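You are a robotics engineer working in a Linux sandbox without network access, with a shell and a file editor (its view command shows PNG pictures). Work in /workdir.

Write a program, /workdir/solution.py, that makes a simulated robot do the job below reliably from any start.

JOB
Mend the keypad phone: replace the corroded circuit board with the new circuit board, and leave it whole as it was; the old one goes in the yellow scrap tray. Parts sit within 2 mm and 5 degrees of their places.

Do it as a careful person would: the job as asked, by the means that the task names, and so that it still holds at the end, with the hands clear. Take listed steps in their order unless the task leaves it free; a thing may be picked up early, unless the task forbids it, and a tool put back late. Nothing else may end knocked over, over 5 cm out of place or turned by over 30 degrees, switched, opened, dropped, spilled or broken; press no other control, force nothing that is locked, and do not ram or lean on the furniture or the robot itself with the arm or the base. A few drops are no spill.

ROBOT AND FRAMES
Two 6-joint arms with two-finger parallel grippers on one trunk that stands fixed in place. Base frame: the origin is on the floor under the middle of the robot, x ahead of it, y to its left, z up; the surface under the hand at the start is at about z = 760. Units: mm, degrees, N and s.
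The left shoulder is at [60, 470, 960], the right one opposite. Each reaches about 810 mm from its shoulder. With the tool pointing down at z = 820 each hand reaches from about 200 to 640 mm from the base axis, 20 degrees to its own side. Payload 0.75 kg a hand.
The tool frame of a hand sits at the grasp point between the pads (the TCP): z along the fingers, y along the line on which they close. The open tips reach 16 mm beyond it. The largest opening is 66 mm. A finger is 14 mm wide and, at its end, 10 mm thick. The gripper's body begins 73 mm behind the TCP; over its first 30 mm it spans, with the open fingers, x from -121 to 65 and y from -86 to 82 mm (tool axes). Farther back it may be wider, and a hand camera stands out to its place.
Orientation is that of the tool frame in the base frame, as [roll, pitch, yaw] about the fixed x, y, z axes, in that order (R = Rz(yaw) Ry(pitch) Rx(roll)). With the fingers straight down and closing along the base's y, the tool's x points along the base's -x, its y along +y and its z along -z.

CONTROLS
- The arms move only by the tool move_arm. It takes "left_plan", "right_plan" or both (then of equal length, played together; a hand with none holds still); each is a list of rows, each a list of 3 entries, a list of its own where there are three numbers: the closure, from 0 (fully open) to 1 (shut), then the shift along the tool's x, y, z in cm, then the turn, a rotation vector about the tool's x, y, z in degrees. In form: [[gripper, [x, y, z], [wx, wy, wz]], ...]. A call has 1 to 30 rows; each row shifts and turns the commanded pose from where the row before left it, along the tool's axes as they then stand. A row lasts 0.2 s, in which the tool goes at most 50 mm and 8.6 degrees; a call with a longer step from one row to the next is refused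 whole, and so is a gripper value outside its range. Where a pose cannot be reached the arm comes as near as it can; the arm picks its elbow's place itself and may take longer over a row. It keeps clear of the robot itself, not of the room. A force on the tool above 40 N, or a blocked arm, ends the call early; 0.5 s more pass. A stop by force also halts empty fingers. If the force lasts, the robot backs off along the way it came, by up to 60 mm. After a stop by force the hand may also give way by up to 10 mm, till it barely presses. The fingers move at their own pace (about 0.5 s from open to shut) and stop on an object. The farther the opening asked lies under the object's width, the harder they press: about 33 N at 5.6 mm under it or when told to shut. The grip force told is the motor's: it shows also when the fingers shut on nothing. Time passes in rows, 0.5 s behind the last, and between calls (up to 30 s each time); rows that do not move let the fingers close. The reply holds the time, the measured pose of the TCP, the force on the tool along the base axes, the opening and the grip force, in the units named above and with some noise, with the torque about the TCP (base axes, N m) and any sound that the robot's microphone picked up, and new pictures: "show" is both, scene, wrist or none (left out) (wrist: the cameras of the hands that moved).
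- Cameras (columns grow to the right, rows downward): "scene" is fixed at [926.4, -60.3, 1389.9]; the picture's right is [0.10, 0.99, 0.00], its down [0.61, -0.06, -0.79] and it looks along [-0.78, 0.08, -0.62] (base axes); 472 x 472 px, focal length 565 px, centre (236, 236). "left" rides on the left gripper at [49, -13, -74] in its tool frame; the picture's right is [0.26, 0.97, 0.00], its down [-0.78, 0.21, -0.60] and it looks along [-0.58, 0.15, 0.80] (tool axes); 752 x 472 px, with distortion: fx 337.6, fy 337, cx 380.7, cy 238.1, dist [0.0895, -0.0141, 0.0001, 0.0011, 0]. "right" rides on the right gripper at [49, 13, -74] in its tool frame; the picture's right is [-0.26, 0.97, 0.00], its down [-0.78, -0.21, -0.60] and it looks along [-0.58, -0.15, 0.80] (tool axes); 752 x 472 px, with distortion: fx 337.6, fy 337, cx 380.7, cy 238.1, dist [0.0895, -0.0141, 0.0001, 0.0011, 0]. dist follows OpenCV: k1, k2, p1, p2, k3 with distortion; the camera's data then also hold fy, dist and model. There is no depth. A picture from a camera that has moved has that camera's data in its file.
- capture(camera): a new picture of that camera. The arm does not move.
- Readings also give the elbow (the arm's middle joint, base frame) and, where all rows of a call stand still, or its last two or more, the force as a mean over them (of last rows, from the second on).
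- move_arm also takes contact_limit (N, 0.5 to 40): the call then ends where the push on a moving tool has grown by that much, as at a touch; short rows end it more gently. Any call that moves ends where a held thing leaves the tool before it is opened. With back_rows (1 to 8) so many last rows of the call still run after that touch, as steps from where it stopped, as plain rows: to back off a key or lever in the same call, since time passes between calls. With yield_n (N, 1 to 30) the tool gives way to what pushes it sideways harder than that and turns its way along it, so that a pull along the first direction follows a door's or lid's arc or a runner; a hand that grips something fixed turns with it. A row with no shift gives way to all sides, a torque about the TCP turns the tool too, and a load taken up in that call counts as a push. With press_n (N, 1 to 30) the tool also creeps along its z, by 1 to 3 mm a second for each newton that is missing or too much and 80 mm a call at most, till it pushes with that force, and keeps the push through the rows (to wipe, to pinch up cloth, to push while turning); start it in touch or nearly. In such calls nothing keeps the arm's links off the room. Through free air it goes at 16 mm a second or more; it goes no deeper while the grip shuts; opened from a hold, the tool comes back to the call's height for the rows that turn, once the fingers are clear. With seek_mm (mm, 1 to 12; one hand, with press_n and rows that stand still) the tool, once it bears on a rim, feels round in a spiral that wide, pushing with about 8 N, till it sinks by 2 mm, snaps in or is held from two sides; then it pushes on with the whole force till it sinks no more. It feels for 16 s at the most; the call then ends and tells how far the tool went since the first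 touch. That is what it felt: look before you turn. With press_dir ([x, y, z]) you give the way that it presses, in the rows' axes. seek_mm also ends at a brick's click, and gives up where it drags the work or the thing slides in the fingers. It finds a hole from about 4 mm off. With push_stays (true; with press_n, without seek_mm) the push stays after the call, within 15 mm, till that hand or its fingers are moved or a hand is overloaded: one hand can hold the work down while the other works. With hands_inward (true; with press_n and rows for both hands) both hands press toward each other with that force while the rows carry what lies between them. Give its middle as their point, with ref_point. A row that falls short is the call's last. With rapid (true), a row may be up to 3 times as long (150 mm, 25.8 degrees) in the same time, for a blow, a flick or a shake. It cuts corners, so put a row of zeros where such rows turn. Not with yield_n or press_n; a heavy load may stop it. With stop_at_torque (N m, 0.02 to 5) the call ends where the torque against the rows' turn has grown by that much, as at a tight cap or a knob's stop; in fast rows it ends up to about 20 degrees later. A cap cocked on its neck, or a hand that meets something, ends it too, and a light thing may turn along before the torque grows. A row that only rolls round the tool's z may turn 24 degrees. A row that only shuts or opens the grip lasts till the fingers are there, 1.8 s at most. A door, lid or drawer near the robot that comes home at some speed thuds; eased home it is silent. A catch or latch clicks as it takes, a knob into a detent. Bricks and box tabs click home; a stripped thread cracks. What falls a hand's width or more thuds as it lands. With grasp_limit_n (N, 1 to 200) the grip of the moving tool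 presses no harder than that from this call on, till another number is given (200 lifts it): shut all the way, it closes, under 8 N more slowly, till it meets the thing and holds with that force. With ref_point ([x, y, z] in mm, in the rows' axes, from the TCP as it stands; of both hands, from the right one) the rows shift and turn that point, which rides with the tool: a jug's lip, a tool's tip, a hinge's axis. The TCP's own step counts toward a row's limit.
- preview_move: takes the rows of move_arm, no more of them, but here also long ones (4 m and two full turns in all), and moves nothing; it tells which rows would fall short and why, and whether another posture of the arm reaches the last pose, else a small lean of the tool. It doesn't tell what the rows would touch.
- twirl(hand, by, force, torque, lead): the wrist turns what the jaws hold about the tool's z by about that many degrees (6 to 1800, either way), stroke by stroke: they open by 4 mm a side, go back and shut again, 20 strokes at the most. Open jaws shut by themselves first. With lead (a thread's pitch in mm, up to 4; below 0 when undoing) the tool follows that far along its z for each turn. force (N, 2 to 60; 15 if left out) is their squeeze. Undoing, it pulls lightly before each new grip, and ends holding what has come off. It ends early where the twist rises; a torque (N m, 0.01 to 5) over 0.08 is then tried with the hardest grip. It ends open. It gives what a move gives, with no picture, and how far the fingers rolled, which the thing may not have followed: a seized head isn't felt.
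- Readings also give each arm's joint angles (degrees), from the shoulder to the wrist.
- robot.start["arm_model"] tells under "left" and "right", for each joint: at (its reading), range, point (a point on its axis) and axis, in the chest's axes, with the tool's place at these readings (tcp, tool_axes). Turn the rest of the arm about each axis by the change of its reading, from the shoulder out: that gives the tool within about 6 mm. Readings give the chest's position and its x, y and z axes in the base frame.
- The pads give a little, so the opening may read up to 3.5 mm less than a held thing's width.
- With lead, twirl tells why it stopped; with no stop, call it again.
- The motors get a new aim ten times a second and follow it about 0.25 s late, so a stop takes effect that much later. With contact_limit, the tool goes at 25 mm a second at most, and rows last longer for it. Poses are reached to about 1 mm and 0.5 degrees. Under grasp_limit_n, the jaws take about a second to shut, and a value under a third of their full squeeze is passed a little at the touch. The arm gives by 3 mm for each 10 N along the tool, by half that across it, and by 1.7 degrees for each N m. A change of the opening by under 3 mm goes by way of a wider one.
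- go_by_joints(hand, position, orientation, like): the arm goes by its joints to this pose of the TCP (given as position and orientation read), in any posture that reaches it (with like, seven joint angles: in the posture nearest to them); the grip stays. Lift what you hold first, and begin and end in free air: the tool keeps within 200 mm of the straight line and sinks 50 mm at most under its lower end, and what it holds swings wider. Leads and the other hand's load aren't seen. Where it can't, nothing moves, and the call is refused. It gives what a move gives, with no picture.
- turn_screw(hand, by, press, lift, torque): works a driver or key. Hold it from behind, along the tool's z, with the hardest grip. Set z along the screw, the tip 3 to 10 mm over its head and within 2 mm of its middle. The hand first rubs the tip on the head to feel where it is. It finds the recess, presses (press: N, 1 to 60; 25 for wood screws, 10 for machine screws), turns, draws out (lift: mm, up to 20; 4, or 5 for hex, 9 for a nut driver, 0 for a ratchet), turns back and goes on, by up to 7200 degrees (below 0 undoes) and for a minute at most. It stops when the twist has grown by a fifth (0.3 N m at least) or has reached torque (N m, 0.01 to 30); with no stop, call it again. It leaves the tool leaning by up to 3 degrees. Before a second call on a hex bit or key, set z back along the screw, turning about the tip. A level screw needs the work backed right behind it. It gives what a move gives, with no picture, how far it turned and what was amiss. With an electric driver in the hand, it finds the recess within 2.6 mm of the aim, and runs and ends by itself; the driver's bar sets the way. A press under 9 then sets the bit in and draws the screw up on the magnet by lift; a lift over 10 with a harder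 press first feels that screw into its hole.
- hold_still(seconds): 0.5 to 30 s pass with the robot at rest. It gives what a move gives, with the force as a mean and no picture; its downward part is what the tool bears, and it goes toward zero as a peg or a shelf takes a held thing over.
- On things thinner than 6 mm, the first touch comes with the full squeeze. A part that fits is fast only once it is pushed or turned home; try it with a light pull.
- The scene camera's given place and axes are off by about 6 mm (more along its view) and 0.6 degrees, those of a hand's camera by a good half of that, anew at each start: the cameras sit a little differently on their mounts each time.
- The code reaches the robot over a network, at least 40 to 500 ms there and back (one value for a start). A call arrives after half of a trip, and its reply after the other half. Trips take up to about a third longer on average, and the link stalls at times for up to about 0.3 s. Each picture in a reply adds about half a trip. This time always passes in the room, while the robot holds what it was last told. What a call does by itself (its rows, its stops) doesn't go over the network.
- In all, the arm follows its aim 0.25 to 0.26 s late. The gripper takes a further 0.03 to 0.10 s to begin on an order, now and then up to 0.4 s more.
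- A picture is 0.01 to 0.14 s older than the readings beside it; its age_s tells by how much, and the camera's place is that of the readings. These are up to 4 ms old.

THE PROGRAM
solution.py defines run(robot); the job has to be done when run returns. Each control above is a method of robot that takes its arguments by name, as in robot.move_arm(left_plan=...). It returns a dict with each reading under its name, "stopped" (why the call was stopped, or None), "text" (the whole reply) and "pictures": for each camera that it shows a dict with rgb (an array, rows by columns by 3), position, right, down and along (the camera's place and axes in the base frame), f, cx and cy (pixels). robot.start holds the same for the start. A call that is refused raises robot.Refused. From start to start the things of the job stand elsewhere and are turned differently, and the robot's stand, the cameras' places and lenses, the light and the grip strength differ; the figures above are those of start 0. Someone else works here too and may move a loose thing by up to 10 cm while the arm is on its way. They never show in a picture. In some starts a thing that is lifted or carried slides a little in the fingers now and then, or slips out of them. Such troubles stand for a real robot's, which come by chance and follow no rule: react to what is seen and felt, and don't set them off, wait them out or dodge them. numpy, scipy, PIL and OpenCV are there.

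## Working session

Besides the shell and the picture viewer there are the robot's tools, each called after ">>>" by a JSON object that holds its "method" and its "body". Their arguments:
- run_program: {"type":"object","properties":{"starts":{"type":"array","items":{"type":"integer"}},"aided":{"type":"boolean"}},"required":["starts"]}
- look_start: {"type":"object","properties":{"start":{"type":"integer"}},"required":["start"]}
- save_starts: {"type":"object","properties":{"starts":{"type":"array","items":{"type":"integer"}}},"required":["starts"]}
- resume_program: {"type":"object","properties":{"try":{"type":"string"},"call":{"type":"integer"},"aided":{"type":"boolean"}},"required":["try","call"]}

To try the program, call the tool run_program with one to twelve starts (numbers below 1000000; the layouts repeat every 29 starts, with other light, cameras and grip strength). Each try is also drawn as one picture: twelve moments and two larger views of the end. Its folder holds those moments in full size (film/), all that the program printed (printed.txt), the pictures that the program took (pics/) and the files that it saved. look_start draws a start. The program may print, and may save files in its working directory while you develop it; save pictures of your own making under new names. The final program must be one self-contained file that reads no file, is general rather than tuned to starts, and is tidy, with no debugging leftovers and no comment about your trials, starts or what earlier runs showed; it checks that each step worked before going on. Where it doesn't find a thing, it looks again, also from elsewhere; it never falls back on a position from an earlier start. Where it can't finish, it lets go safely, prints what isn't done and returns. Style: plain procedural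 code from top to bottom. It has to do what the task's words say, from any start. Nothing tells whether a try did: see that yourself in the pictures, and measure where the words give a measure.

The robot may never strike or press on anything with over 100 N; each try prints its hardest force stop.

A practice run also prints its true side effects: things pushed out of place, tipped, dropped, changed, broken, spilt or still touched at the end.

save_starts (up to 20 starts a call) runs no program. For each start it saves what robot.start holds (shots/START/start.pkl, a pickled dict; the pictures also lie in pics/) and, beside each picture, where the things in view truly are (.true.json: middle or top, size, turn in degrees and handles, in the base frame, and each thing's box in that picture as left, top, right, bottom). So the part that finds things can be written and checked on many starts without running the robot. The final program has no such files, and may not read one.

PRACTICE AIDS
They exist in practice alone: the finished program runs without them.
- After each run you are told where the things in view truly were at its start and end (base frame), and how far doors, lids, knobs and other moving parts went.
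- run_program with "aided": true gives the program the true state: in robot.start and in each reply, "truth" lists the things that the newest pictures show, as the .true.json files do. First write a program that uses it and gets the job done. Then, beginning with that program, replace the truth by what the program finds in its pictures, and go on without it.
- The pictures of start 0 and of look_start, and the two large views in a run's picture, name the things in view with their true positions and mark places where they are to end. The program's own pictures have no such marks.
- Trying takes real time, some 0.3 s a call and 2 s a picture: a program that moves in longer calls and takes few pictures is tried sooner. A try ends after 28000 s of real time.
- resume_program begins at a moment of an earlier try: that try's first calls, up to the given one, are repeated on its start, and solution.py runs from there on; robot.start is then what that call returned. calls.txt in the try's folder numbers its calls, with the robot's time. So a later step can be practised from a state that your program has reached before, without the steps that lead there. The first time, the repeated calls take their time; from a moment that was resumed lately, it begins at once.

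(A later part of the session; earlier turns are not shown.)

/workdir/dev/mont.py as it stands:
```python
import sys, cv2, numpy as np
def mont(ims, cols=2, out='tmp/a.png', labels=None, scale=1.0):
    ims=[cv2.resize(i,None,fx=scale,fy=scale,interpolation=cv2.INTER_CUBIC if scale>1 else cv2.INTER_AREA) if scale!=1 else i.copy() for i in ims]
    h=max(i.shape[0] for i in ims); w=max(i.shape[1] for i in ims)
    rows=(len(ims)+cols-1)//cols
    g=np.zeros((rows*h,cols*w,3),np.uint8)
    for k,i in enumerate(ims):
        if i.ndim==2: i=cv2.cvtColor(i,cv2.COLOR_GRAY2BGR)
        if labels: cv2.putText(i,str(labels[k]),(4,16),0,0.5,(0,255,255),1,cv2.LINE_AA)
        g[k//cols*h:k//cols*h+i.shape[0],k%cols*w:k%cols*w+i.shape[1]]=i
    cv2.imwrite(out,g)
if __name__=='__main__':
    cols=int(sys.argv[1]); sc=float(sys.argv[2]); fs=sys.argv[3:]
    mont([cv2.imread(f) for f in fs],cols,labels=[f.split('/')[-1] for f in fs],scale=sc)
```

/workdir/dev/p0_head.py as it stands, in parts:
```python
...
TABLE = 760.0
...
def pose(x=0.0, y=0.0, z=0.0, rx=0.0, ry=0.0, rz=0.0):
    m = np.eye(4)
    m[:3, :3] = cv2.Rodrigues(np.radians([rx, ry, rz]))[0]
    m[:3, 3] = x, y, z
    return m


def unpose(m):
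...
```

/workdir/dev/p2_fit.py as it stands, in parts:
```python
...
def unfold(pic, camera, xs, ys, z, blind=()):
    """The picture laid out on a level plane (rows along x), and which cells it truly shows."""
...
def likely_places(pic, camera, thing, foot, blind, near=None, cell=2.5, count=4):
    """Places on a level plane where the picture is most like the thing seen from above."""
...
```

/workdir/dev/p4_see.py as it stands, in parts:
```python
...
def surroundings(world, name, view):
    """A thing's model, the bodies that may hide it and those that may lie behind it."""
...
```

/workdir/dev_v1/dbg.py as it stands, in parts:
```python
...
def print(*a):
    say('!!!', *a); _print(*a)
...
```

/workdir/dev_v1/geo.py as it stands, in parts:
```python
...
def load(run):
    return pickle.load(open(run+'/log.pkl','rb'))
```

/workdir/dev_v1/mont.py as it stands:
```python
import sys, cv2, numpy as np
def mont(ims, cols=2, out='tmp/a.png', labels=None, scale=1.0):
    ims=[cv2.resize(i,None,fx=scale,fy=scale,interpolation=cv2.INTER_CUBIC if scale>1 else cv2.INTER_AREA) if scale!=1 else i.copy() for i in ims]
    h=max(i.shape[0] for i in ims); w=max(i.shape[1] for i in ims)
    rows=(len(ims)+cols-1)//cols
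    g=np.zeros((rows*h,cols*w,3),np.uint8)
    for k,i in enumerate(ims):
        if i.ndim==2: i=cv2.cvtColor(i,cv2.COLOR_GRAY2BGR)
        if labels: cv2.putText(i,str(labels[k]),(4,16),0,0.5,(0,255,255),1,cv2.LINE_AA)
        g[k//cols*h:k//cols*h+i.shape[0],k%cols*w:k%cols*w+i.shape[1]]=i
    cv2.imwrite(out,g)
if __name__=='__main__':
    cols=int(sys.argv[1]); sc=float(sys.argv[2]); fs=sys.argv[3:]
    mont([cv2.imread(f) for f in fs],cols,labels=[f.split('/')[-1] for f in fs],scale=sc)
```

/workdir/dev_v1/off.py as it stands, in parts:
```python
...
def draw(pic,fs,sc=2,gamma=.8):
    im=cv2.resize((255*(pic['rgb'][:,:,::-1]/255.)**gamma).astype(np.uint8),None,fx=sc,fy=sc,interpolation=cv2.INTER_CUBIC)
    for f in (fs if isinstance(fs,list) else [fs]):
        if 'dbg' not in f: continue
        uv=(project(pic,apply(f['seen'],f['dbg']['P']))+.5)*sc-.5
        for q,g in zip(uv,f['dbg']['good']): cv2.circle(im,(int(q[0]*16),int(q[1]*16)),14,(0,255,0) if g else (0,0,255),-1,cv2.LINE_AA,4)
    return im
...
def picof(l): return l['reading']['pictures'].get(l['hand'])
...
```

```bash
cd /workdir; cat dev/p5_do.py
```

```text
# ---------------------------------------------------------------- planning

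CARRY = 52.0
HOVER = 2.8
STACK = ['new board', 'frame', 'battery', 'cover']


def grasp_pose(name, x, turn=0, lean=0):
    """The tool in the part's frame: at x along it, turned about the upright, leaning toward its camera."""
    return pose(x, 0, THINGS[name]['tips'], rz=turn) @ pose(-8, ry=-lean) @ pose(8, 0, TIP) @ DOWN


def final_pose(world, arm, name, x, turn, target):
    """Where the part ends if this arm with this grasp can bring it to the target, else None."""
    goals = []
    if target == 'seat' and turn == 0 and x + THINGS[name]['seat'][0, 3] < -10:
        goals = [seat_of(world, name)]
    elif target == 'tray':
        goals = [world['places']['tray'] @ pose(z=4, rz=angle) for angle in (0, 180)]
        goals.sort(key=lambda goal: abs(wrap(heading(goal) + turn)))
    return next((goal for goal in goals if can_work(arm, goal @ grasp_pose(name, x, turn))), None)


def blocked(world, name, goal):
    """How far short of this grasp the fingertips would meet another thing."""
    half = THINGS[name]['gap'] / 2
    tips = np.array([[x, side * (half + y), 500 + TIP] for x in (-4, 3, 10) for y in (-2, 3) for side in (-1, 1)])
    eye = goal @ pose(z=-500)
    others = [other for other in THINGS if other != name and place_of(world, other) is not None]
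    depth = cast([(THINGS[other]['solids'], inv(eye) @ place_of(world, other)) for other in others], tips / (500 + TIP))[0]
    return max(0.0, 500 + TIP + THINGS[name]['tips'] - 1.5 - depth.min())


def plan(world, name, target, failed):
    """The best arm and grasp for a part, and its end pose; that is None if it must lie on the table first."""
    options, place, grips = [], place_of(world, name), THINGS[name]['grips']
    for lean, skew in (0, 0), (12, 0), (24, 0), (24, 20), (24, -20):
        for arm, x, turn in product(world['arms'].values(), grips, (0, 180)):
            grasp = grasp_pose(name, x, turn + skew, lean)
            if can_work(arm, place @ grasp):
                end = None if lean else final_pose(world, arm, name, x, turn, target)
                wanted = 0 if name == 'cover' and name in world['seated'] else grips[0]
                cost = (4 * (end is None) + 0.03 * abs(x - wanted) + turn / 180 + 0.02 * max(reach(arm, place @ grasp) - 500, 0)
                        + 0.6 * (arm is not world['busy']) + 3 * failed.count((x, turn))
                        + (0 if name in world['seated'] else 2.5 * blocked(world, name, place @ grasp)))
                options.append(dict(cost=cost, arm=arm, x=x, turn=turn, skew=skew, end=end, grasp=grasp,
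                                    closed=grasp_pose(name, x, turn, lean)))
        if options:
            return min(options, key=lambda option: option['cost'])
    world['lost'].setdefault(name, world['places'].pop(name, place))
    raise Trouble('the %s is out of reach' % name)


def footprint(name, yaw, margin):
    """The cells that a part and the fingers beside it need, as a kernel for the ground map."""
    length, width, _ = THINGS[name]['size']
    outline = np.c_[rect(-length / 2 - margin, length / 2 + margin, -width / 2 - margin - 8, width / 2 + margin + 8), np.zeros(4)]
    cells = apply(pose(rz=yaw), outline)[:, 1::-1] / 2.5 + 40
    return cv2.fillConvexPoly(np.zeros((81, 81), np.float32), cells.round().astype(np.int32), 1)


def best_spot(world, arm, name, grasp, target):
    """A place on the table for a part from which it can go on to the target, and the share of it not yet seen."""
    holder, arms = world['places']['holder'], world['arms'].values()
    taken, unseen = (world['ground'] == TAKEN).astype(np.float32), (world['ground'] == UNSEEN).astype(np.float32)
    for other, place in world['places'].items():
        outline = corners(other, place) if other != 'holder' else apply(place, np.c_[rect(-77, 77, -53, 53), np.zeros(4)])
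        cv2.fillConvexPoly(taken, ((outline[:, 1::-1] - [GRID_Y[0], GRID_X[0]]) / 2.5).round().astype(np.int32), 1)
    x, y = np.meshgrid(GRID_X, GRID_Y, indexing='ij')

    def span(hand, goal):
        wrist = apply(goal, [0, 0, -200]) - hand['points'][1]
        return np.hypot(x + wrist[0], y + wrist[1])

    grip = THINGS[name]['grips'][0]
    onward = [hand for hand in arms if final_pose(world, hand, name, grip, 0, 'tray' if target == 'tray' else 'seat') is not None]
    shared = np.maximum(*[span(hand, DOWN) for hand in arms]) < 670
    base = 0.25 * np.hypot(x - holder[0, 3], y - holder[1, 3]) + 150 * shared * (target == 'aside')
    choices = []
    for margin, yaw in product((16, 9, 3), range(-180, 180, 30)):
        kernel = footprint(name, yaw, margin)
        doubt, clear = cv2.filter2D(unseen, -1, kernel) / kernel.sum(), cv2.filter2D(taken, -1, kernel) < 0.5
        for hand in onward or [arm]:
            spans = np.array([span(arm, pose(rz=yaw) @ grasp), span(hand, pose(rz=yaw) @ grasp_pose(name, grip))])
            usable = clear & (spans.min(0) > 280) & (spans.max(0) < 582) & (x > holder[0, 3] - 135) & (x < 600)
            cost = base + 40 * doubt + 0.7 * (spans.max(0) - 460).clip(0) + 0.5 * (360 - spans.min(0)).clip(0)
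            cost = np.where(usable, cost + 0.15 * abs(yaw) + 5 * (16 - margin) + 20 * (hand is not arm), np.inf)
            cell = np.unravel_index(cost.argmin(), cost.shape)
            if usable[cell]:
                choices.append((cost[cell], pose(x[cell], y[cell], TABLE, rz=yaw), hand, doubt[cell]))
    for _, place, hand, doubt in sorted(choices, key=lambda choice: choice[0]):
        if can_work(arm, place @ grasp) and can_work(hand, place @ grasp_pose(name, grip)):
            return place, doubt
    raise Trouble('there is no room on the table for the %s' % name)


def free_spot(world, arm, name, grasp, target):
    """A place on the table that has just been seen to be bare."""
    seen_from = None
    for _ in range(8):
        place, doubt = best_spot(world, arm, name, grasp, target)
        if seen_from is not None and doubt < 0.03 and apart(place, seen_from) < 90:
            break
        seen_from = place
        survey(world, arm, place[:2, 3])
    return place


# ---------------------------------------------------------------- handling

def look_at(world, arm, name, turn, height):
    """Look closely at a part, with the hand turned as for taking it."""
    use(world, arm)
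    arm['grip'] = 1 - THINGS[name]['gap'] / OPEN
    place = place_of(world, name)
    goal = pulled_in(arm, level(place, place[2, 3]) @ pose(rz=turn) @ pose(-THINGS[name]['size'][0] / 4 - 6, 0, height) @ DOWN)
    travel(arm, goal, 95 if apart(goal, tool(arm)) > 70 else 0, show=True)
    change = observe(world, arm, name, afresh=True)
    note(world, arm, 'look', place_of(world, name), extra='%s moved %.0f slope %.1f' % (name, change, slope(place_of(world, name))))  #DBG
    return change


def inspect(world, name):
    """Measure where a part lies; near the holder, measure both in one picture."""
    place = world['places'][name]
    arm = arm_for(world, place[:2, 3])
    look_at(world, arm, name, 180 * (abs(wrap(heading(place) - heading(tool(arm) @ DOWN))) > 90), 55)
    if apart(world['places'][name], world['places']['holder']) < 45:
        seen = inv(tool(arm)) @ world['places'][name]
        sight_holder(world, arm)
        world['places'][name] = tool(arm) @ seen
        note(world, arm, 'check', seat_of(world, name), world['places'][name], extra='%s %.1f %s' % (name, *seat_error(world, name, world['places'][name])))  #DBG


def unseat(world, name):
    if name in world['seated']:
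        world['places'][name] = seat_of(world, name)
        world['seated'].remove(name)


def take(world, name, way):
    """Bring the fingers down round a part by eye, grip it and lift it."""
    thing, arm, grasp = THINGS[name], way['arm'], way['grasp']
    gap, skew = OPEN if way['skew'] else thing['gap'], np.radians(abs(way['skew']))
    room = (gap - thing['size'][1] / np.cos(skew) - 10 * np.tan(skew)) / 2
    clear = thing['size'][2] - thing['tips'] + 3
    arm['grip'], height, patience = 1 - gap / OPEN, clear + 15, 0.0
    for _ in range(16):
        move(arm, place_of(world, name) @ pose(z=height) @ grasp, pace=20 if height > clear else 6, show=True)
        if observe(world, arm, name) > 12:
            raise Trouble('the %s has moved' % name)
        along, aside, deep, *turns = unpose(inv(place_of(world, name) @ grasp) @ tool(arm))
        note(world, arm, 'take%.0f' % height, place_of(world, name) @ grasp @ inv(DOWN))  #DBG
        lined_up = abs(along) < 3 and norm(turns) < 2.5
        if height > clear:
            height = clear if room < 4 or abs(aside) > 2.5 else 0
        elif height > 0:
            height = 0 if lined_up and abs(aside) < room - 2 + patience else clear
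        elif lined_up and abs(aside) < 1.8 and -1.5 - patience < deep < 2.2:
            break
        elif abs(aside) > room - 0.8 and deep < -1.5:
            height = clear
        patience += 0.15
    else:
        raise Trouble('the fingers do not get round the %s' % name)
    set_grip(arm, 0)
    unseat(world, name)
    arm['holds'], arm['held'] = name, inv(tool(arm)) @ world['places'].pop(name) @ grasp @ inv(way['closed'])
    note(world, arm, 'grip')  #DBG
    if not is_holding(arm):
        raise Trouble('the fingers missed the %s' % name)
    move(arm, shifted(tool(arm), z=16), pace=3, show=True)
    watch_held(world, arm)
    note(world, arm, 'lift', extra=unpose(inv(way['closed'] @ arm['held'])))  #DBG


def carry(arm, place):
    """Carry the held part low, just clear of the things on the table."""
    goal = place @ inv(arm['held'])
    travel(arm, goal, CARRY + inv(arm['held'])[2, 3] if apart(goal, tool(arm)) > 12 else 0, pace=20, show=True)


def release(world, arm):
    name = arm['holds']
    world['places'][name] = tool(arm) @ arm['held']
    arm['holds'] = None
    set_grip(arm, THINGS[name]['gap'])
    move(arm, pulled_in(arm, shifted(tool(arm), z=24)), pace=8)


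def lower(world, arm, place):
    """Lower the held part until it bears, and let go."""
    for _ in range(3):
        move(arm, shifted(place, z=-12) @ inv(arm['held']), pace=2.5, free=False, contact_limit=4)
        note(world, arm, 'lower', place, tool(arm) @ arm['held'])  #DBG
        if not is_holding(arm) or (tool(arm) @ arm['held'])[2, 3] < place[2, 3] + 4:
            break
    release(world, arm)


def lay_down(world, arm, place):
    carry(arm, shifted(place, z=14))
    watch_held(world, arm)
    lower(world, arm, place)


def lay_in_tray(world, arm, x, turn):
    change = np.inf
    for height in (CARRY - 4, 28, 28, 28, 28):
        place = final_pose(world, arm, arm['holds'], x, turn, 'tray')
        if place is None:
            raise Trouble('the tray is out of reach')
        if change < 3:
            return lower(world, arm, place)
        carry(arm, place @ pose(z=height))
        watch_held(world, arm)
        change = watch(world, arm, 'tray', afresh=height > 28) + (height - 28)
        note(world, arm, 'tray', world['places']['tray'], tool(arm) @ arm['held'])  #DBG
    raise Trouble('the hand does not get over the tray')


def seat_error(world, name, place):
    """How far a part's corners are beside their places in the phone, and how far above."""
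    miss = corners(name, inv(seat_of(world, name)) @ place) - corners(name, np.eye(4))
    return np.abs(miss[:, :2]).max(), miss[:, 2]


def lay_in_seat(world, arm):
    """Steer the held part by eye until it hangs just over its seat, and let it sink in."""
    name, height = arm['holds'], 8.0
    carry(arm, shifted(seat_of(world, name), z=20))
    watch_held(world, arm)
    sight_holder(world, arm)
    arm['heard'] = ''
    for attempt in range(30):
        move(arm, shifted(seat_of(world, name), z=height) @ inv(arm['held']), pace=6, show=True)
        watch_held(world, arm)
        sight_holder(world, arm)
        aside, above = seat_error(world, name, tool(arm) @ arm['held'])
        note(world, arm, 'seat%.0f' % height, seat_of(world, name), tool(arm) @ arm['held'])  #DBG
        hover = max(HOVER, TIP - inv(arm['held'])[2, 3] + 0.7)
        if aside < 0.6 + 0.03 * attempt and above.max() < hover + 2:
            return release(world, arm)
        if aside < 2.5:
            height = hover
    raise Trouble('the %s does not come over its seat' % name)


def press_home(world, name):
    """Press a part with the fingertips at its middle and its ends; tell whether its catches hold it."""
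    arm = world['busy']
    arm['grip'] = 0.6
    for x, height in THINGS[name]['presses']:
        top = pulled_in(arm, seat_of(world, name) @ pose(x, 0, height + TIP) @ DOWN)
        move(arm, shifted(top, z=12), pace=12)
        move(arm, shifted(top, z=-20), pace=2.5, free=False, contact_limit=7)
        note(world, arm, 'press', top @ inv(DOWN))  #DBG
        move(arm, shifted(tool(arm), z=14), pace=4)
    inspect(world, name)
    aside, above = seat_error(world, name, world['places'][name])
    return aside < 1.4 and above.mean() < (1.7 if 'snap' in arm['heard'] else 0.8)


def recover(world):
    """After trouble, lay down what a hand still holds and lift the hand clear."""
    arm = world['busy']
    if arm is None:
        return
    try:
        if is_holding(arm):
            place = best_spot(world, arm, arm['holds'], inv(arm['held']), 'aside')[0]
            carry(arm, shifted(place, z=25))
            if is_holding(arm):
                lower(world, arm, place)
    except Trouble as trouble:
        print(trouble)
    try:
        if is_holding(arm):
            lower(world, arm, level(tool(arm) @ arm['held'], TABLE))
        elif arm['holds']:
            world['lost'][arm['holds']], arm['holds'] = tool(arm) @ arm['held'], None
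        move(arm, pulled_in(arm, shifted(tool(arm), z=max(TABLE + 95 - tool(arm)[2, 3], 5))), pace=15)
    except Trouble as trouble:
        print(trouble)


def lies_at(world, name, target):
    """Whether a part, as last seen, lies where it should."""
    place = world['places'].get(name)
    if place is None:
        return False
    if target == 'seat':
        aside, above = seat_error(world, name, place)
        return aside < 1.4 and above.max() < (3.2 if 'presses' in THINGS[name] else 1.3)
    if target == 'tray':
        return (np.abs(corners(name, inv(world['places']['tray']) @ place)) < [73, 41, 18]).all()
    return np.abs(inv(world['places']['holder']) @ place)[:2, 3] @ [0.7, 1] > 75 and place[2, 3] < TABLE + 20


def bring(world, name, target, failed):
    """Take a part and bring it to the target, or to the table if one grasp cannot do that."""
    for _ in range(5):
        way = plan(world, name, target, failed)
        arm, turn = way['arm'], way['turn']
        say('PLAN', name, target, arm['hand'], way['x'], turn, way['skew'], 'direct' if way['end'] is not None else 'table', '%.1f' % way['cost'])  #DBG
        place = free_spot(world, arm, name, way['closed'], target) if way['end'] is None else None
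        change = look_at(world, arm, name, turn, 85)
        way = plan(world, name, target, failed)
        if change < 30 and way['arm'] is arm and way['turn'] == turn and (way['end'] is not None or place is not None):
            break
    else:
        raise Trouble('no grasp suits the %s' % name)
    if way['end'] is None and not can_work(arm, place @ way['closed']):
        place = best_spot(world, arm, name, way['closed'], target)[0]
    failed.append((way['x'], turn))
    take(world, name, way)
    failed.clear()
    if way['end'] is None:
        say('spot', place[:2, 3], heading(place))  #DBG
        lay_down(world, arm, place)
    elif target == 'tray':
        lay_in_tray(world, arm, way['x'], turn)
    else:
        lay_in_seat(world, arm)
    return way['end'] is not None


def transfer(world, name, target):
    """Get a part into its seat, into the tray or aside; False if it will not go into its seat."""
    failed, misses = [], 0
    for _ in range(14):
        try:
            for needed in [name] + ['tray'] * (target == 'tray'):
                if place_of(world, needed) is None:
                    find(world, needed)
            if misses or not lies_at(world, name, target):
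                misses += bring(world, name, target, failed)
            inspect(world, name)
            if lies_at(world, name, target):
                if target != 'seat' or 'presses' not in THINGS[name] or press_home(world, name):
                    return True
                misses = max(misses, 1)
            if target == 'seat' and misses >= 3:
                return False
        except Trouble as trouble:
            print(trouble)
            recover(world)
    raise Trouble('the %s could not be moved to its place' % name)


# ---------------------------------------------------------------- the job

def reassemble(world):
    """Seat the parts in turn; where one will not go in, lay it aside and see to the one below."""
    for _ in range(10):
        name = STACK[len(world['seated'])]
        if transfer(world, name, 'seat'):
            del world['places'][name]
            world['seated'].append(name)
            if world['seated'] == STACK:
                return
        else:
            transfer(world, name, 'aside')
            for below in world['seated'][-1:]:
                unseat(world, below)
    raise Trouble('the parts do not go into their seats')


def run(robot):
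    arms = {hand: make_arm(robot, hand) for hand in ('left', 'right')}
    world = dict(robot=robot, arms=arms, busy=None, places={}, lost={}, seated=['old board', 'frame', 'battery', 'cover'],
                 ground=np.full((len(GRID_X), len(GRID_Y)), UNSEEN))
    to_do = ['open the phone', 'put the old board in the tray', 'fit the new board and close the phone']
    try:
        for arm in arms.values():
            rest_arm(arm)
            calibrate(arm)
        for name in ('holder', 'tray', 'new board'):
            find(world, name)
        for name in ('cover', 'battery', 'frame'):
            transfer(world, name, 'aside')
        to_do.pop(0)
        transfer(world, 'old board', 'tray')
        to_do.pop(0)
        reassemble(world)
        to_do.pop(0)
    except Trouble as trouble:
        print(trouble)
        recover(world)
    except Exception:  #DBG
        import traceback; print(traceback.format_exc()[-600:])  #DBG
    for arm in arms.values():
        try:
            rest_arm(arm)
        except Trouble as trouble:
            print(trouble)
    print('Not done: ' + '; '.join(to_do) if to_do else 'The phone is mended and the old board is in the tray.')
    dump()  #DBG
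```

```bash
cd /workdir; cat runs/028_start28/trace.txt | cut -c1-190; cat tmp/v1.py; cat dev/off.py
```

```text
mount left [-1.4  0.9 -0.3  0.1 -0.1 -0.1] [0.  0.2 0.1]
mount right [-0.4 -2.4 -0.1  0.1 -0.   0. ] [0.3 0.1 0.3]
find holder None  hol m0.24 0.28/-0.06 [ 163.6 -273.8  777.9   -3.8    3.6  -90.3]
  0   30 l survey [ 310.4  209.  1007.1   -0.2    0.   -46.1] F [-1.  1.  0.] o 66.0   
find holder [350. 170.]  hol m0.45 0.42/0.17 [ 586.1 -419.8  765.     0.5   -3.5   90.7]
  1   38 l survey [ 442.7  202.  1001.2   -0.1    0.2  -35.1] F [-1.  0. -1.] o 66.0   
find holder [490. 170.]  hol m0.19 0.13/0.26 [381.   -6.8 757.5   4.3   2.4  93.1]
  2   44 l survey [ 300.1  360.6 1001.3   -0.4   -0.5  -24.3] F [ 1. -1.  0.] o 66.0   
find holder [350. 340.]  hol m0.27 0.30/0.07 [659.2 349.1 772.4   8.9   1.6  28.2]
  3   54 l survey [ 434.9  356.9 1001.    -0.3    0.2  -16.9] F [-2.  0. -1.] o 66.0   
find holder [490. 340.]  hol m0.24 0.20/0.16 [721.8 370.2 762.7  -0.9   0.2   9.5]
  4   64 l survey [325.2  45.8 995.3   0.5   0.3 -58.3] F [ 1. -2.  0.] o 66.0   
find holder [350.   0.]  hol m1.21 0.96/0.87 [358.1 -44.  757.4   1.3  -1.2  -0.4]
find tray None  tra m1.19 0.95/0.83 [ 353.4 -225.5  773.4    0.1    1.     0.2]
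find new board None  new m1.04 0.91/0.73 [339.9  94.9 789.4 -14.7  10.  -52. ]
PLAN cover aside right 0 0 0 table 5.0
  5   91 r adjust [341.5 -81.  932.9  -1.6   0.7  51. ] F [0. 0. 0.] o 66.1   hol 0.97/0.81 [-0.5  2.1 -3.2 -0.8  2.2  3.6]
  6   95 r adjust [340.5 -71.2 875.1   0.1  -0.1  55. ] F [0. 1. 0.] o 66.1   hol 0.88/0.74 [-0.6  2.  -3.3 -0.7  2.4  3.5]
  7  101 r survey [ 350.3 -341.9 1000.2    0.5   -0.5   23.6] F [2. 1. 1.] o 66.1   
  8  106 r look   [-36.4  -0.9  81.3  -0.9   0.1   0.2] F [-1. -1. -1.] o 66.1   hol 0.94/0.84 cover moved 0 slope 0.0
  9  110 r take24 [ 1.   0.7 22.8 -0.2  0.2 -0.1] F [ 0. -1.  0.] o 66.1   hol 0.95/0.87 
 10  113 r take0  [-0.4 -1.2 -3.1 -0.1  0.1 -0.1] F [3. 3. 0.] o 66.1   hol 0.95/0.83 
 11  115 r take0  [-0.8 -1.7 -2.9 -0.2  0.2 -0.1] F [-1. -1. -1.] o 66.1   hol 0.95/0.83 
 12  117 r take0  [ 0.  -0.4 -1.   0.   0.1 -0.1] F [ 1.  2. -1.] o 66.1   hol 0.95/0.83 
 13  119 r grip   [357.9 -44.8 813.3  -0.1   0.2  -0.6] F [1. 3. 0.] o 52.2   
    heard: pop 122
 14  122 r lift   [358.4 -44.  829.   -0.1   0.2  -0.6] F [ 2.  2. -1.] o 52.2   cov 0.92/0.84 [ 0.1 -0.1 -0.8 -0.1  0.2 -0.1]
spot [ 407.5 -320. ] 0.0
 15  130 r lower  [ 2.2  3.5  1.7  0.8 -0.6  0. ] F [ 0. -1.  2.] o 52.2 stopped in row 10   cov 0.87/0.76 
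 16  136 r look   [-33.7  -1.   54.1   0.   -0.6   0.1] F [ 1.  1. -1.] o 64.4   cov 0.94/0.81 tra 0.00/0.35 cover moved 3 slope 0.3
PLAN battery aside right 0 0 0 table 4.3
 17  142 r survey [ 426.3 -168.6  996.5   -0.5    0.4   39.4] F [0. 0. 0.] o 64.4   
 18  146 r look   [-20.8  -1.3  82.6  -0.2  -0.5   0.3] F [-1.  1.  0.] o 50.5   hol 0.93/0.92 battery moved 0 slope 0.0
 19  149 r take23 [-0.4  0.1 22.9 -0.2  0.2  0. ] F [-1. -1.  1.] o 50.5   hol 0.96/0.91 
 20  152 r take0  [ 2.1  1.2  2.   0.3 -0.1  0.1] F [ 1.  1. -1.] o 50.5   hol 0.94/0.91 
 21  154 r take0  [ 2.1 -0.6  1.2 -0.1 -0.1  0.2] F [-1. -2.  0.] o 50.5   hol 0.94/0.90 
 22  156 r grip   [343.6 -43.9 815.8   0.   -0.1  -0.4] F [0. 0. 0.] o 39.1   
 23  159 r lift   [343.2 -45.1 828.4  -0.3   0.1  -0.4] F [ 0.  0. -1.] o 39.1   bat 0.90/0.86 [ 2.2 -0.3  1.4 -0.4  0.5  0.1]
spot [ 470.  -132.5] -29.999999999999996
 24  166 r lower  [-2.   2.1 -0.1  0.6  0.4 -0.2] F [-2. -2.  1.] o 39.1 stopped in row 9 (  bat 0.91/0.92 
 25  171 r look   [-21.5  -0.9  51.7  -0.3  -0.1   0.2] F [ 1.  1. -1.] o 49.9   bat 0.88/0.95 battery moved 2 slope 0.3
PLAN frame aside right -18 0 0 table 4.2
 26  178 r survey [ 381.2 -441.7  999.8    0.5   -0.6    5.6] F [3. 1. 1.] o 65.9   
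 27  184 r look   [-36.5  -4.7  84.4  -0.7   0.   -0.1] F [-1. -3.  0.] o 62.8   hol 0.96/0.87 frame moved 0 slope 0.0
 28  188 r take23 [-0.4  2.3 24.8  0.3  0.   0. ] F [1. 1. 0.] o 62.8   hol 0.96/0.87 
 29  191 r take0  [-0.9 -0.8  0.4 -0.1  0.1  0.1] F [-2. -1. -1.] o 62.8   hol 0.93/0.84 
    heard: pop 193
 30  193 r grip   [338.9 -44.5 806.9  -0.1   0.2  -0.2] F [0. 0. 0.] o 51.4   
 31  195 r lift   [338.5 -45.8 820.8  -0.3   0.2  -0.3] F [ 0.  0. -2.] o 51.4   fra 0.91/0.86 [-1.5 -0.1  1.2 -0.2  0.4 -0.1]
spot [ 447.5 -435. ] 0.0
 32  205 r lower  [-1.3  3.5 -0.6  0.6  0.1  0.3] F [ 0. -1.  1.] o 51.4 stopped in row 10   fra 0.87/0.83 
 33  211 r look   [-35.4   0.2  53.6   0.9   0.8   0.1] F [ 0. -1. -2.] o 63.2   fra 0.82/0.82 frame moved 2 slope 1.1
PLAN old board tray right -20 0 0 direct 0.2
 34  216 r look   [-32.3  -2.1  79.2  -1.   -0.3  -0.3] F [0. 0. 1.] o 48.1   hol 0.94/0.80 old board moved 0 slope 0.0
 35  220 r take24 [ 0.8  0.2 21.6 -0.3  0.2 -0.1] F [-1. -2.  0.] o 48.1   hol 0.92/0.74 
 36  222 r take9  [ 1.9  0.6  9.9  0.1 -0.2  0. ] F [-1.  0. -1.] o 48.1   hol 0.90/0.73 
 37  225 r take0  [ 1.4  1.   2.3  0.2 -0.1  0. ] F [-1. -1.  0.] o 48.1   hol 0.91/0.71 
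 38  227 r take0  [ 1.8  0.8  2.3  0.2 -0.2  0.1] F [0. 0. 0.] o 48.1   hol 0.91/0.70 
 39  229 r take0  [ 1.3  1.1  2.1  0.3 -0.1  0. ] F [0. 1. 0.] o 48.1   hol 0.91/0.71 
 40  231 r grip   [339.2 -42.7 805.    0.2  -0.2  -0.2] F [-1.  0.  0.] o 38.9   
 41  233 r lift   [338.8 -43.8 817.1  -0.2  -0.1  -0.2] F [ 1.  0. -1.] o 38.9   old 0.83/0.67 [0.7 0.1 2.6 0.3 0.3 0.3]
!!! the tray is not where it was
 42  249 r lower  [-1.4 -0.2 -0.8  0.4  0.6  0.1] F [1. 0. 4.] o 38.9 stopped in row 14   old 0.69/0.54 tra 0.48/0.51 
 43  262 r survey [ 308.7 -262.1  999.8    0.     0.1   39.9] F [0. 1. 0.] o 66.0   
find tray [ 353.4 -225.5]  tra m1.12 0.90/0.77 [ 359.9 -209.1  764.8   -0.7   -1.6   -0.8]
PLAN old board tray right -20 0 0 direct 0.0
 44  272 r look   [-30.7  -0.2  83.6  -0.1  -0.3   0. ] F [-1.  0. -1.] o 47.9   old 0.93/0.83 old board moved 3 slope 0.3
 45  275 r take24 [-0.6  0.8 28.2  0.   0.4  0.2] F [-2. -2. -1.] o 47.9   old 0.93/0.81 
 46  278 r take9  [-0.7  0.5  9.1 -0.1 -0.3  0.1] F [-1. -1. -1.] o 47.9   old 0.93/0.80 
 47  280 r take0  [-3.4  1.5  0.9  0.2  0.4  0.1] F [0. 1. 0.] o 47.9   old 0.93/0.80 
 48  282 r take0  [-1.7  1.6  0.6  0.2  0.1 -0.4] F [0. 0. 0.] o 47.9   old 0.93/0.72 
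 49  284 r grip   [ 255.7 -150.   776.6    0.3    0.1  -90.1] F [0. 1. 0.] o 41.2   
 50  287 r lift   [ 254.5 -151.1  791.2    0.    -0.1  -90.1] F [-1.  1.  0.] o 41.2   old 0.92/0.77 [-2.1  0.1  0.3  0.1 -0.   0.1]
 51  292 r tray   [-3.7 -1.7 51.8 -0.1  0.5 -0.6] F [0. 0. 1.] o 41.2   old 0.92/0.81 tra 0.90/0.85 
 52  294 r tray   [-0.4  1.  34.3 -0.6  0.4 -0.3] F [-1. -2.  0.] o 41.2   old 0.92/0.80 tra 0.86/0.85 
 53  299 r lower  [ 0.4  2.6 -1.5  0.   0.  -0.2] F [-2. -2.  9.] o 41.2 stopped in row 16   
 54  304 r look   [-34.1  -1.3  51.6  -0.6   0.3  -1.7] F [0. 0. 0.] o 48.4   old 0.93/0.81 tra 0.91/0.57 old 0.93/0.81 old board moved 4 slope 0.6
PLAN new board seat left -20 0 0 direct 0.6
 55  313 l adjust [342.9  -0.7 927.4  -2.    0.7 -59.8] F [ 1. -2.  0.] o 66.0   hol 0.83/0.80 [-1.4 -1.4  2.3  1.9 -1.4 -1.6]
 56  316 l adjust [342.  -14.3 868.5   0.1   0.  -60.1] F [ 1. -2.  0.] o 66.0   hol 0.86/0.80 [-1.4 -1.7  2.9  2.1 -1.9 -1.6]
!!! the new board is not where it was
 57  325 l survey [ 306.9  138.7 1002.1   -0.2   -0.2  -53.5] F [ 1. -2.  0.] o 65.9   new 0.42/0.61 
find new board [339.9  94.9]  new m0.95 0.82/0.74 [332.9 119.4 770.3 -13.6  12.  -51.4]
find new board None  new m1.04 0.90/0.73 [339.9  95.  789.3 -14.7   9.9 -52. ]
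PLAN new board seat left -20 0 0 direct 0.0
!!! the new board is not where it was
 58  346 l survey [ 305.5  140.6 1000.4    0.     0.   -53.6] F [-1.  0.  0.] o 66.2   new 0.28/0.40 
find new board [339.9  94.9]  new m0.97 0.84/0.76 [332.1 119.3 772.4 -15.2  11.9 -51.8]
find new board None  new m1.04 0.90/0.73 [339.9  95.  789.3 -14.7  10.  -52. ]
PLAN new board seat left -20 0 0 direct 0.0
!!! the new board is not where it was
 59  367 l survey [306.6 139.1 999.9   0.1   0.2 -53.4] F [ 0.  1. -1.] o 65.8   new 0.15/0.12 
find new board [339.9  94.9]  new m0.98 0.84/0.75 [332.2 119.7 771.7 -15.   11.3 -51.8]
find new board None  new m1.04 0.90/0.73 [339.9  95.  789.3 -14.7  10.  -52. ]
PLAN new board seat left -20 0 0 direct 0.0
!!! the new board is not where it was
 60  386 l survey [ 304.8  142.1 1000.     0.1    0.   -53.2] F [-1.  2. -2.] o 65.9   new 0.41/0.60 
find new board [339.9  94.9]  new m0.98 0.84/0.75 [332.8 119.9 772.1 -14.9  11.6 -51.6]
find new board None  new m1.05 0.91/0.73 [339.9  95.  789.3 -14.7   9.9 -52. ]
PLAN new board seat left -20 0 0 direct 0.0
!!! the new board is not where it was
 61  407 l survey [306.2 139.7 999.1   0.1   0.2 -53.5] F [ 0. -1.  0.] o 65.9   new 0.35/0.58 
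find new board [339.9  94.9]  new m0.96 0.83/0.75 [332.3 119.4 771.8 -15.   12.  -51.6]
find new board None  new m1.04 0.91/0.73 [339.9  95.  789.3 -14.6   9.9 -52. ]
PLAN new board seat left -20 0 0 direct 0.0
!!! the new board is not where it was
 62  428 l survey [ 305.7  140.3 1000.9   -0.1    0.   -53.3] F [ 1. -2.  1.] o 66.1   new 0.15/0.13 
find new board [339.9  94.9]  new m0.98 0.85/0.74 [333.  119.6 770.  -15.1  10.6 -51.8]
find new board None  new m1.04 0.91/0.73 [339.8  95.  789.2 -14.7  10.  -52. ]
PLAN new board seat left -20 0 0 direct 0.0
!!! the new board is not where it was
 63  449 l survey [ 306.2  140.3 1000.    -0.1    0.2  -53.3] F [-1.  1. -1.] o 66.4   new 0.29/0.35 
find new board [339.9  94.9]  new m0.97 0.84/0.75 [332.4 119.9 771.8 -14.8  11.9 -51.6]
find new board None  new m1.04 0.91/0.73 [339.8  95.  789.2 -14.7  10.  -52. ]
PLAN new board seat left -20 0 0 direct 0.0
!!! the new board is not where it was
 64  469 l survey [305.7 141.6 999.6   0.    0.  -53.5] F [0. 1. 0.] o 66.0   new 0.28/0.31 
find new board [339.9  94.9]  new m0.97 0.84/0.74 [332.6 119.6 770.3 -14.9  11.1 -51.8]
find new board None  new m1.04 0.91/0.73 [339.9  95.  789.3 -14.7  10.  -52. ]
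PLAN new board seat left -20 0 0 direct 0.0
!!! the new board is not where it was
 65  489 l survey [ 305.2  139.8 1000.2    0.     0.   -53.4] F [ 1. -1.  0.] o 66.1   new 0.30/0.31 
find new board [339.9  94.9]  new m0.97 0.84/0.75 [332.  119.9 771.8 -15.1  11.4 -51.7]
find new board None  new m1.04 0.91/0.73 [339.9  95.  789.3 -14.7  10.  -52. ]
PLAN new board seat left -20 0 0 direct 0.0
!!! the new board is not where it was
 66  509 l survey [306.7 139.5 998.2   0.   -0.1 -53.6] F [ 0. -1. -1.] o 66.1   new 0.28/0.30 
find new board [339.9  94.9]  new m0.98 0.85/0.75 [332.7 119.7 770.  -15.2  10.7 -51.8]
find new board None  new m1.04 0.91/0.73 [339.9  95.  789.2 -14.6   9.9 -52. ]
PLAN new board seat left -20 0 0 direct 0.0
!!! the new board is not where it was
 67  529 l survey [ 305.2  139.8 1000.9   -0.1    0.   -53.5] F [0. 0. 0.] o 65.8   new 0.30/0.38 
find new board [339.9  94.9]  new m0.97 0.84/0.75 [332.9 119.9 771.9 -15.2  11.4 -51.7]
find new board None  new m1.04 0.90/0.73 [339.9  95.  789.3 -14.7   9.9 -52. ]
PLAN new board seat left -20 0 0 direct 0.0
!!! the new board is not where it was
 68  549 l survey [306.7 139.7 998.6  -0.1   0.2 -53.4] F [-1.  0. -2.] o 66.1   new 0.31/0.42 
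find new board [339.9  94.9]  new m0.97 0.84/0.75 [332.  119.6 771.4 -15.1  11.4 -51.7]
find new board None  new m1.04 0.90/0.73 [339.8  95.  789.2 -14.7   9.9 -52. ]
PLAN new board seat left -20 0 0 direct 0.0
!!! the new board is not where it was
 69  569 l survey [306.6 140.3 999.5   0.    0.  -53.5] F [0. 0. 0.] o 65.8   new 0.29/0.31 
find new board [339.9  94.9]  new m0.97 0.84/0.74 [332.3 119.1 769.9 -15.2  10.5 -51.9]
find new board None  new m1.03 0.90/0.73 [339.8  95.  789.3 -14.7  10.  -52. ]
PLAN new board seat left -20 0 0 direct 0.0
!!! the new board is not where it was
!!! the new board could not be moved to its place
!!! Not done: fit the new board and close the phone
exec(open('/workdir/dev/off.py').read())
L=pickle.load(open('/workdir/runs/%s/log.pkl'%sys.argv[1],'rb'))
ks=[int(a) for a in sys.argv[2:]]
ims=[draw(picof(L[k]),[f for n,f in L[k]['fits']][-3:],sc=1) for k in ks]
mont(ims,2,labels=['%d %s'%(k,L[k]['tag']) for k in ks])
import sys, pickle
sys.path.insert(0,'/workdir/dev')
from mont import mont
from geo import ortho, load
for _f in ('p0_head','p1_arm','p2_fit','p3_models'): exec(open('/workdir/dev/%s.py'%_f).read())
np.set_printoptions(precision=2, suppress=True, linewidth=200)
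def draw(pic,fs,sc=2,gamma=.8):
    im=cv2.resize((255*(pic['rgb'][:,:,::-1]/255.)**gamma).astype(np.uint8),None,fx=sc,fy=sc,interpolation=cv2.INTER_CUBIC)
    for f in (fs if isinstance(fs,list) else [fs]):
        if 'dbg' not in f: continue
        uv=(project(pic,apply(f['seen'],f['dbg']['P']))+.5)*sc-.5
        for q,g in zip(uv,f['dbg']['good']): cv2.circle(im,(int(q[0]*16),int(q[1]*16)),14,(0,255,0) if g else (0,0,255),-1,cv2.LINE_AA,4)
    return im
def calib(q,free,views,iters=4,sigma=(5,5,5,3,3,3),reach=(4,3),psig=3.):
    """views: dict(pic,seen,others,fn)"""
    q=dict(q)
    for it in range(iters):
        n=len(free); H=np.eye(n)/psig**2; b=np.zeros(n); fs=[]
        for v in views:
            g=v['fn']; f=fit(v['pic'],g(q),v['seen'],sigma,v.get('others',()),reaches=reach); fs.append(f)
            if 'dbg' not in f: continue
            d=f['dbg']; M=v['seen']=f['seen']; w=d['ok']*np.clip(1-(d['e']/3)**2,0,1)**2
            uv=project(v['pic'],apply(M,d['P'])); e=((d['uv']-uv)*d['nrm']).sum(1)
            Jp=np.array([((project(v['pic'],apply(M@pose(*x),d['P']))-uv)*d['nrm']).sum(1)*100 for x in .01*np.eye(6)]).T; Jq=[]
            for k in free:
                P=np.vstack([s['edges'] for s in g({**q,k:q[k]+1e-5})])[d['idx'],:3]
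                Jq.append(((project(v['pic'],apply(M,P))-uv)*d['nrm']).sum(1)*1e5)
            Jq=np.array(Jq).T; Jq[np.abs(Jq)>100]=0
            Hp=inv((Jp.T*w)@Jp+np.diag(np.array(sigma,float)**-2)); X=(Jq.T*w)@Jp
            H+=(Jq.T*w)@Jq-X@Hp@X.T; b+=(Jq.T*w)@e-X@Hp@((Jp.T*w)@e)
        d=np.linalg.solve(H,b); sd=np.sqrt(np.diag(inv(H)))
        for k,x in zip(free,d): q[k]+=x
    print(', '.join(f'{k}={q[k]:.2f}({s:.2f})' for k,s in zip(free,sd)))
    print('share',np.array([f['share'] for f in fs]),'rms',np.array([np.sqrt((f['dbg']['e'][f['dbg']['good']]**2).mean()) if 'dbg' in f else 0 for f in fs]))
    return q,fs
def picof(l): return l['reading']['pictures'].get(l['hand'])
def hand_of(l): return [(fingers(l['reading'][l['hand']+'_opening']), inv(l['mount']))]
```

```bash
cd /workdir; python - <<'E'
exec(open('/workdir/dev/off.py').read())
import glob
L=pickle.load(open('/workdir/runs/028_start28/log.pkl','rb'))
fs=sorted(glob.glob('runs/028_start28/pics/*'))
print(len(fs), [f for f in fs if 'scene' in f][:6])
sc=[f for f in fs if 'scene' in f and f.endswith('png')]
ims=[cv2.imread(sc[1])]
ims=[cv2.copyMakeBorder(ims[0],0,0,0,280,cv2.BORDER_CONSTANT)]
ims+=[draw(picof(L[k]),[],sc=1) for k in (0,4,57)]
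mont(ims,2,labels=['scene','0','4','57'])
E
```

```text
208 ['runs/028_start28/pics/000_scene.json', 'runs/028_start28/pics/000_scene.png', 'runs/028_start28/pics/012_scene.json', 'runs/028_start28/pics/012_scene.png', 'runs/028_start28/pics/023_scene.json', 'runs/028_start28/pics/023_scene.png']
```

View /workdir/tmp/a.png

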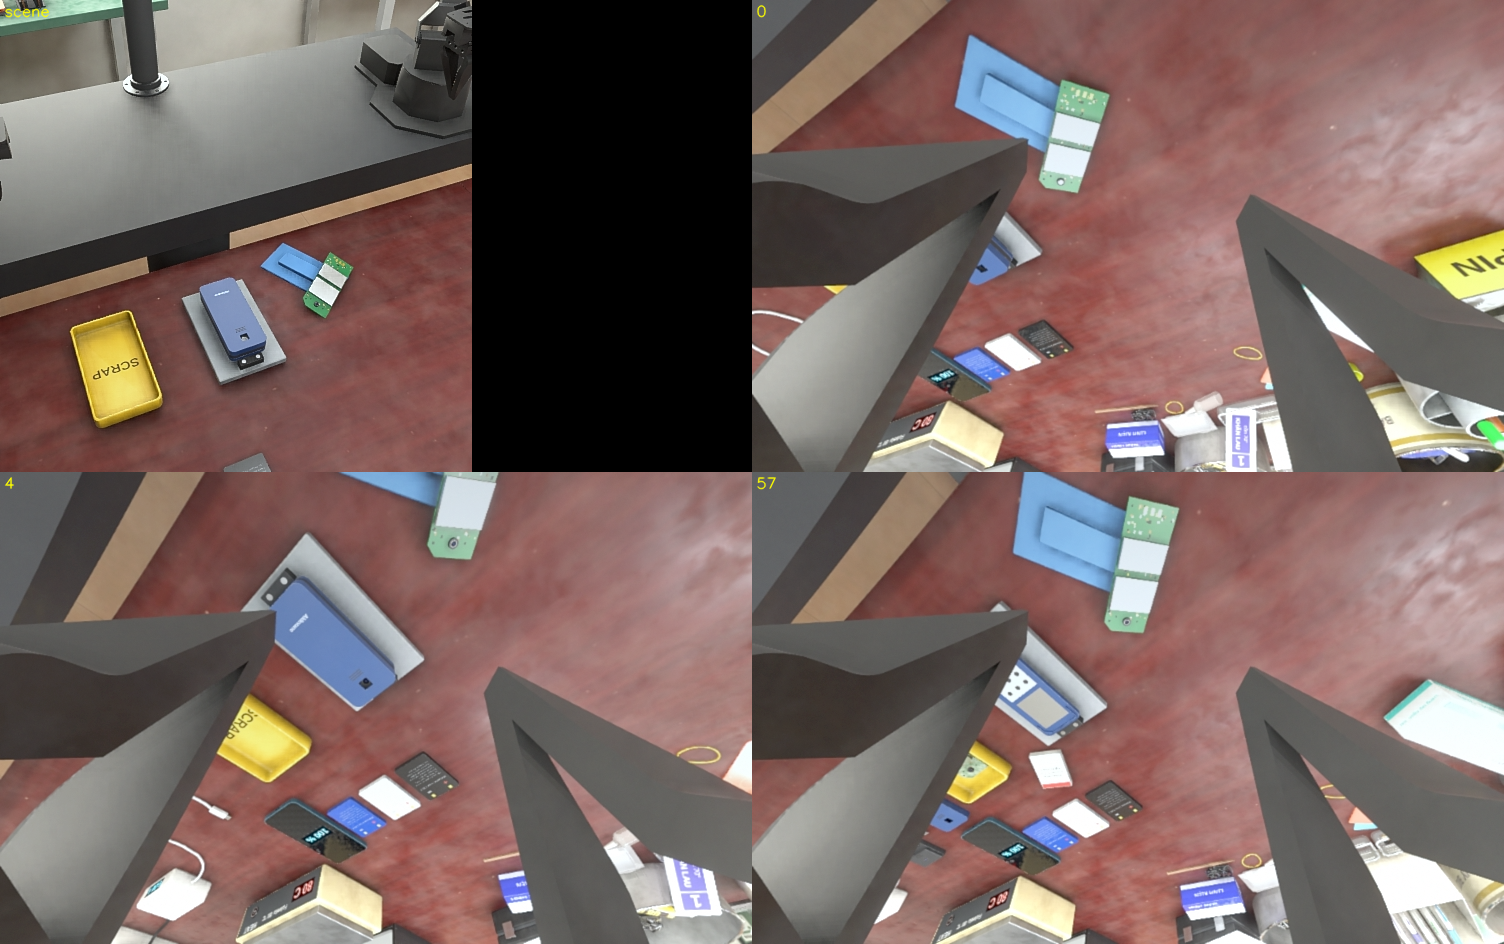

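```bash
cd /workdir; cat runs/028_start28/pics/012_scene.json | head -c 900; echo; cat dev/geo.py | head -30; ls shots | head -40; cat > tmp/s1.py <<'E'
exec(open('/workdir/dev/off.py').read())
import json
FITS=[]
def say(*a): print(*a)
exec(open('/workdir/dev/p4_see.py').read())
def scene(path):
    pic=json.load(open(path+'.json')); pic['rgb']=cv2.imread(path+'.png')[:,:,::-1].copy()
    u, _, vt = np.linalg.svd(np.c_[pic['right'], pic['down'], pic['along']])
    eye = pose(*pic['position']); eye[:3, :3] = u @ vt
    return pic,eye,{}
v=scene('runs/028_start28/pics/012_scene')
w=dict(places={},seated=['old board','frame','battery','cover'],lost={})
th,front,_=surroundings(w,'holder',v)
for g in likely_places(v[0],v[1],th,TABLE,front,None,count=8): print(unpose(g))
im,kn=unfold(v[0],v[1],np.arange(120,740,1.),np.arange(-650,650,1.),TABLE+42)
cv2.imwrite('tmp/a.png',(im*kn[...,None])[:,:,::-1])
E
python tmp/s1.py
```

```text
{"position": [801.6, -243.4, 1438.9], "right": [0.386, 0.9225, 0.0], "down": [0.6485, -0.2713, -0.7112], "along": [-0.6561, 0.2745, -0.703], "f": 584.1, "cx": 236.0, "cy": 236.0, "age_s": 0.031}
import pickle, numpy as np, cv2, sys
from scipy.spatial.transform import Rotation as Rot
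from scipy.optimize import least_squares
sys.path.insert(0,'/workdir/dev')
from mont import mont
np.set_printoptions(precision=2,suppress=True,linewidth=160)
def T(R=np.eye(3),p=(0,0,0)):
    M=np.eye(4); M[:3,:3]=R; M[:3,3]=p; return M
inv=np.linalg.inv
def ap(M,P): return np.asarray(P,float)@M[:3,:3].T+M[:3,3]
def ex(v): return T(Rot.from_rotvec(v[3:6],degrees=True).as_matrix(),v[:3])
def lg(M): return np.r_[M[:3,3],Rot.from_matrix(M[:3,:3]).as_rotvec(degrees=True)]
def campose(p):
    return T(Rot.from_matrix(np.c_[p['right'],p['down'],p['along']]).as_matrix(),p['position'])
def toolpose(r,h):
    return T(Rot.from_euler('xyz',r[h+'_orientation'],degrees=True).as_matrix(),r[h+'_position'])
def proj(p,P):
    x=P[...,0]/P[...,2]; y=P[...,1]/P[...,2]
    k1,k2,p1,p2,k3=p.get('dist',[0]*5)
    r2=x*x+y*y; k=1+r2*(k1+r2*(k2+r2*k3))
    return np.stack([p['f']*(x*k+2*p1*x*y+p2*(r2+2*x*x))+p['cx']-.5,p.get('fy',p['f'])*(y*k+p1*(r2+2*y*y)+2*p2*x*y)+p['cy']-.5],-1)
def rays(p,uv):
    K=np.array([[p['f'],0,p['cx']-.5],[0,p.get('fy',p['f']),p['cy']-.5],[0,0,1]])
    n=cv2.undistortPoints(np.asarray(uv,float).reshape(-1,1,2),K,np.array(p.get('dist',[0]*5),float)).reshape(-1,2)
    return np.c_[n,np.ones(len(n))]
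def onplane(p,C,uv,z):
    d=rays(p,uv)@C[:3,:3].T
    return C[:3,3]+d*((z-C[2,3])/d[:,2])[:,None]
def ortho(p,C,z,x0,x1,y0,y1,s=6,grid=True,gamma=1):
    xs=np.arange(x0,x1,1/s); ys=np.arange(y1,y0,-1/s)
0
1
10
11
12
13
14
15
16
17
18
19
2
20
21
22
23
24
25
26
27
28
29
3
30
31
4
5
6
7
8
9
[ 255. -210.  760.    0.    0.  -90.]
[ 167.5 -275.   760.     0.     0.   -90. ]
[170.  117.5 760.    0.    0.   90. ]
[170. 155. 760.   0.   0.  90.]
[170.  287.5 760.    0.    0.  -90. ]
[170.  232.5 760.    0.    0.   90. ]
[170. 200. 760.   0.   0.  90.]
[172.5 367.5 760.    0.    0.  -90. ][ WARN:0@3.380] global loadsave.cpp:1063 imwrite_ Unsupported depth image for selected encoder is fallbacked to CV_8U.
```

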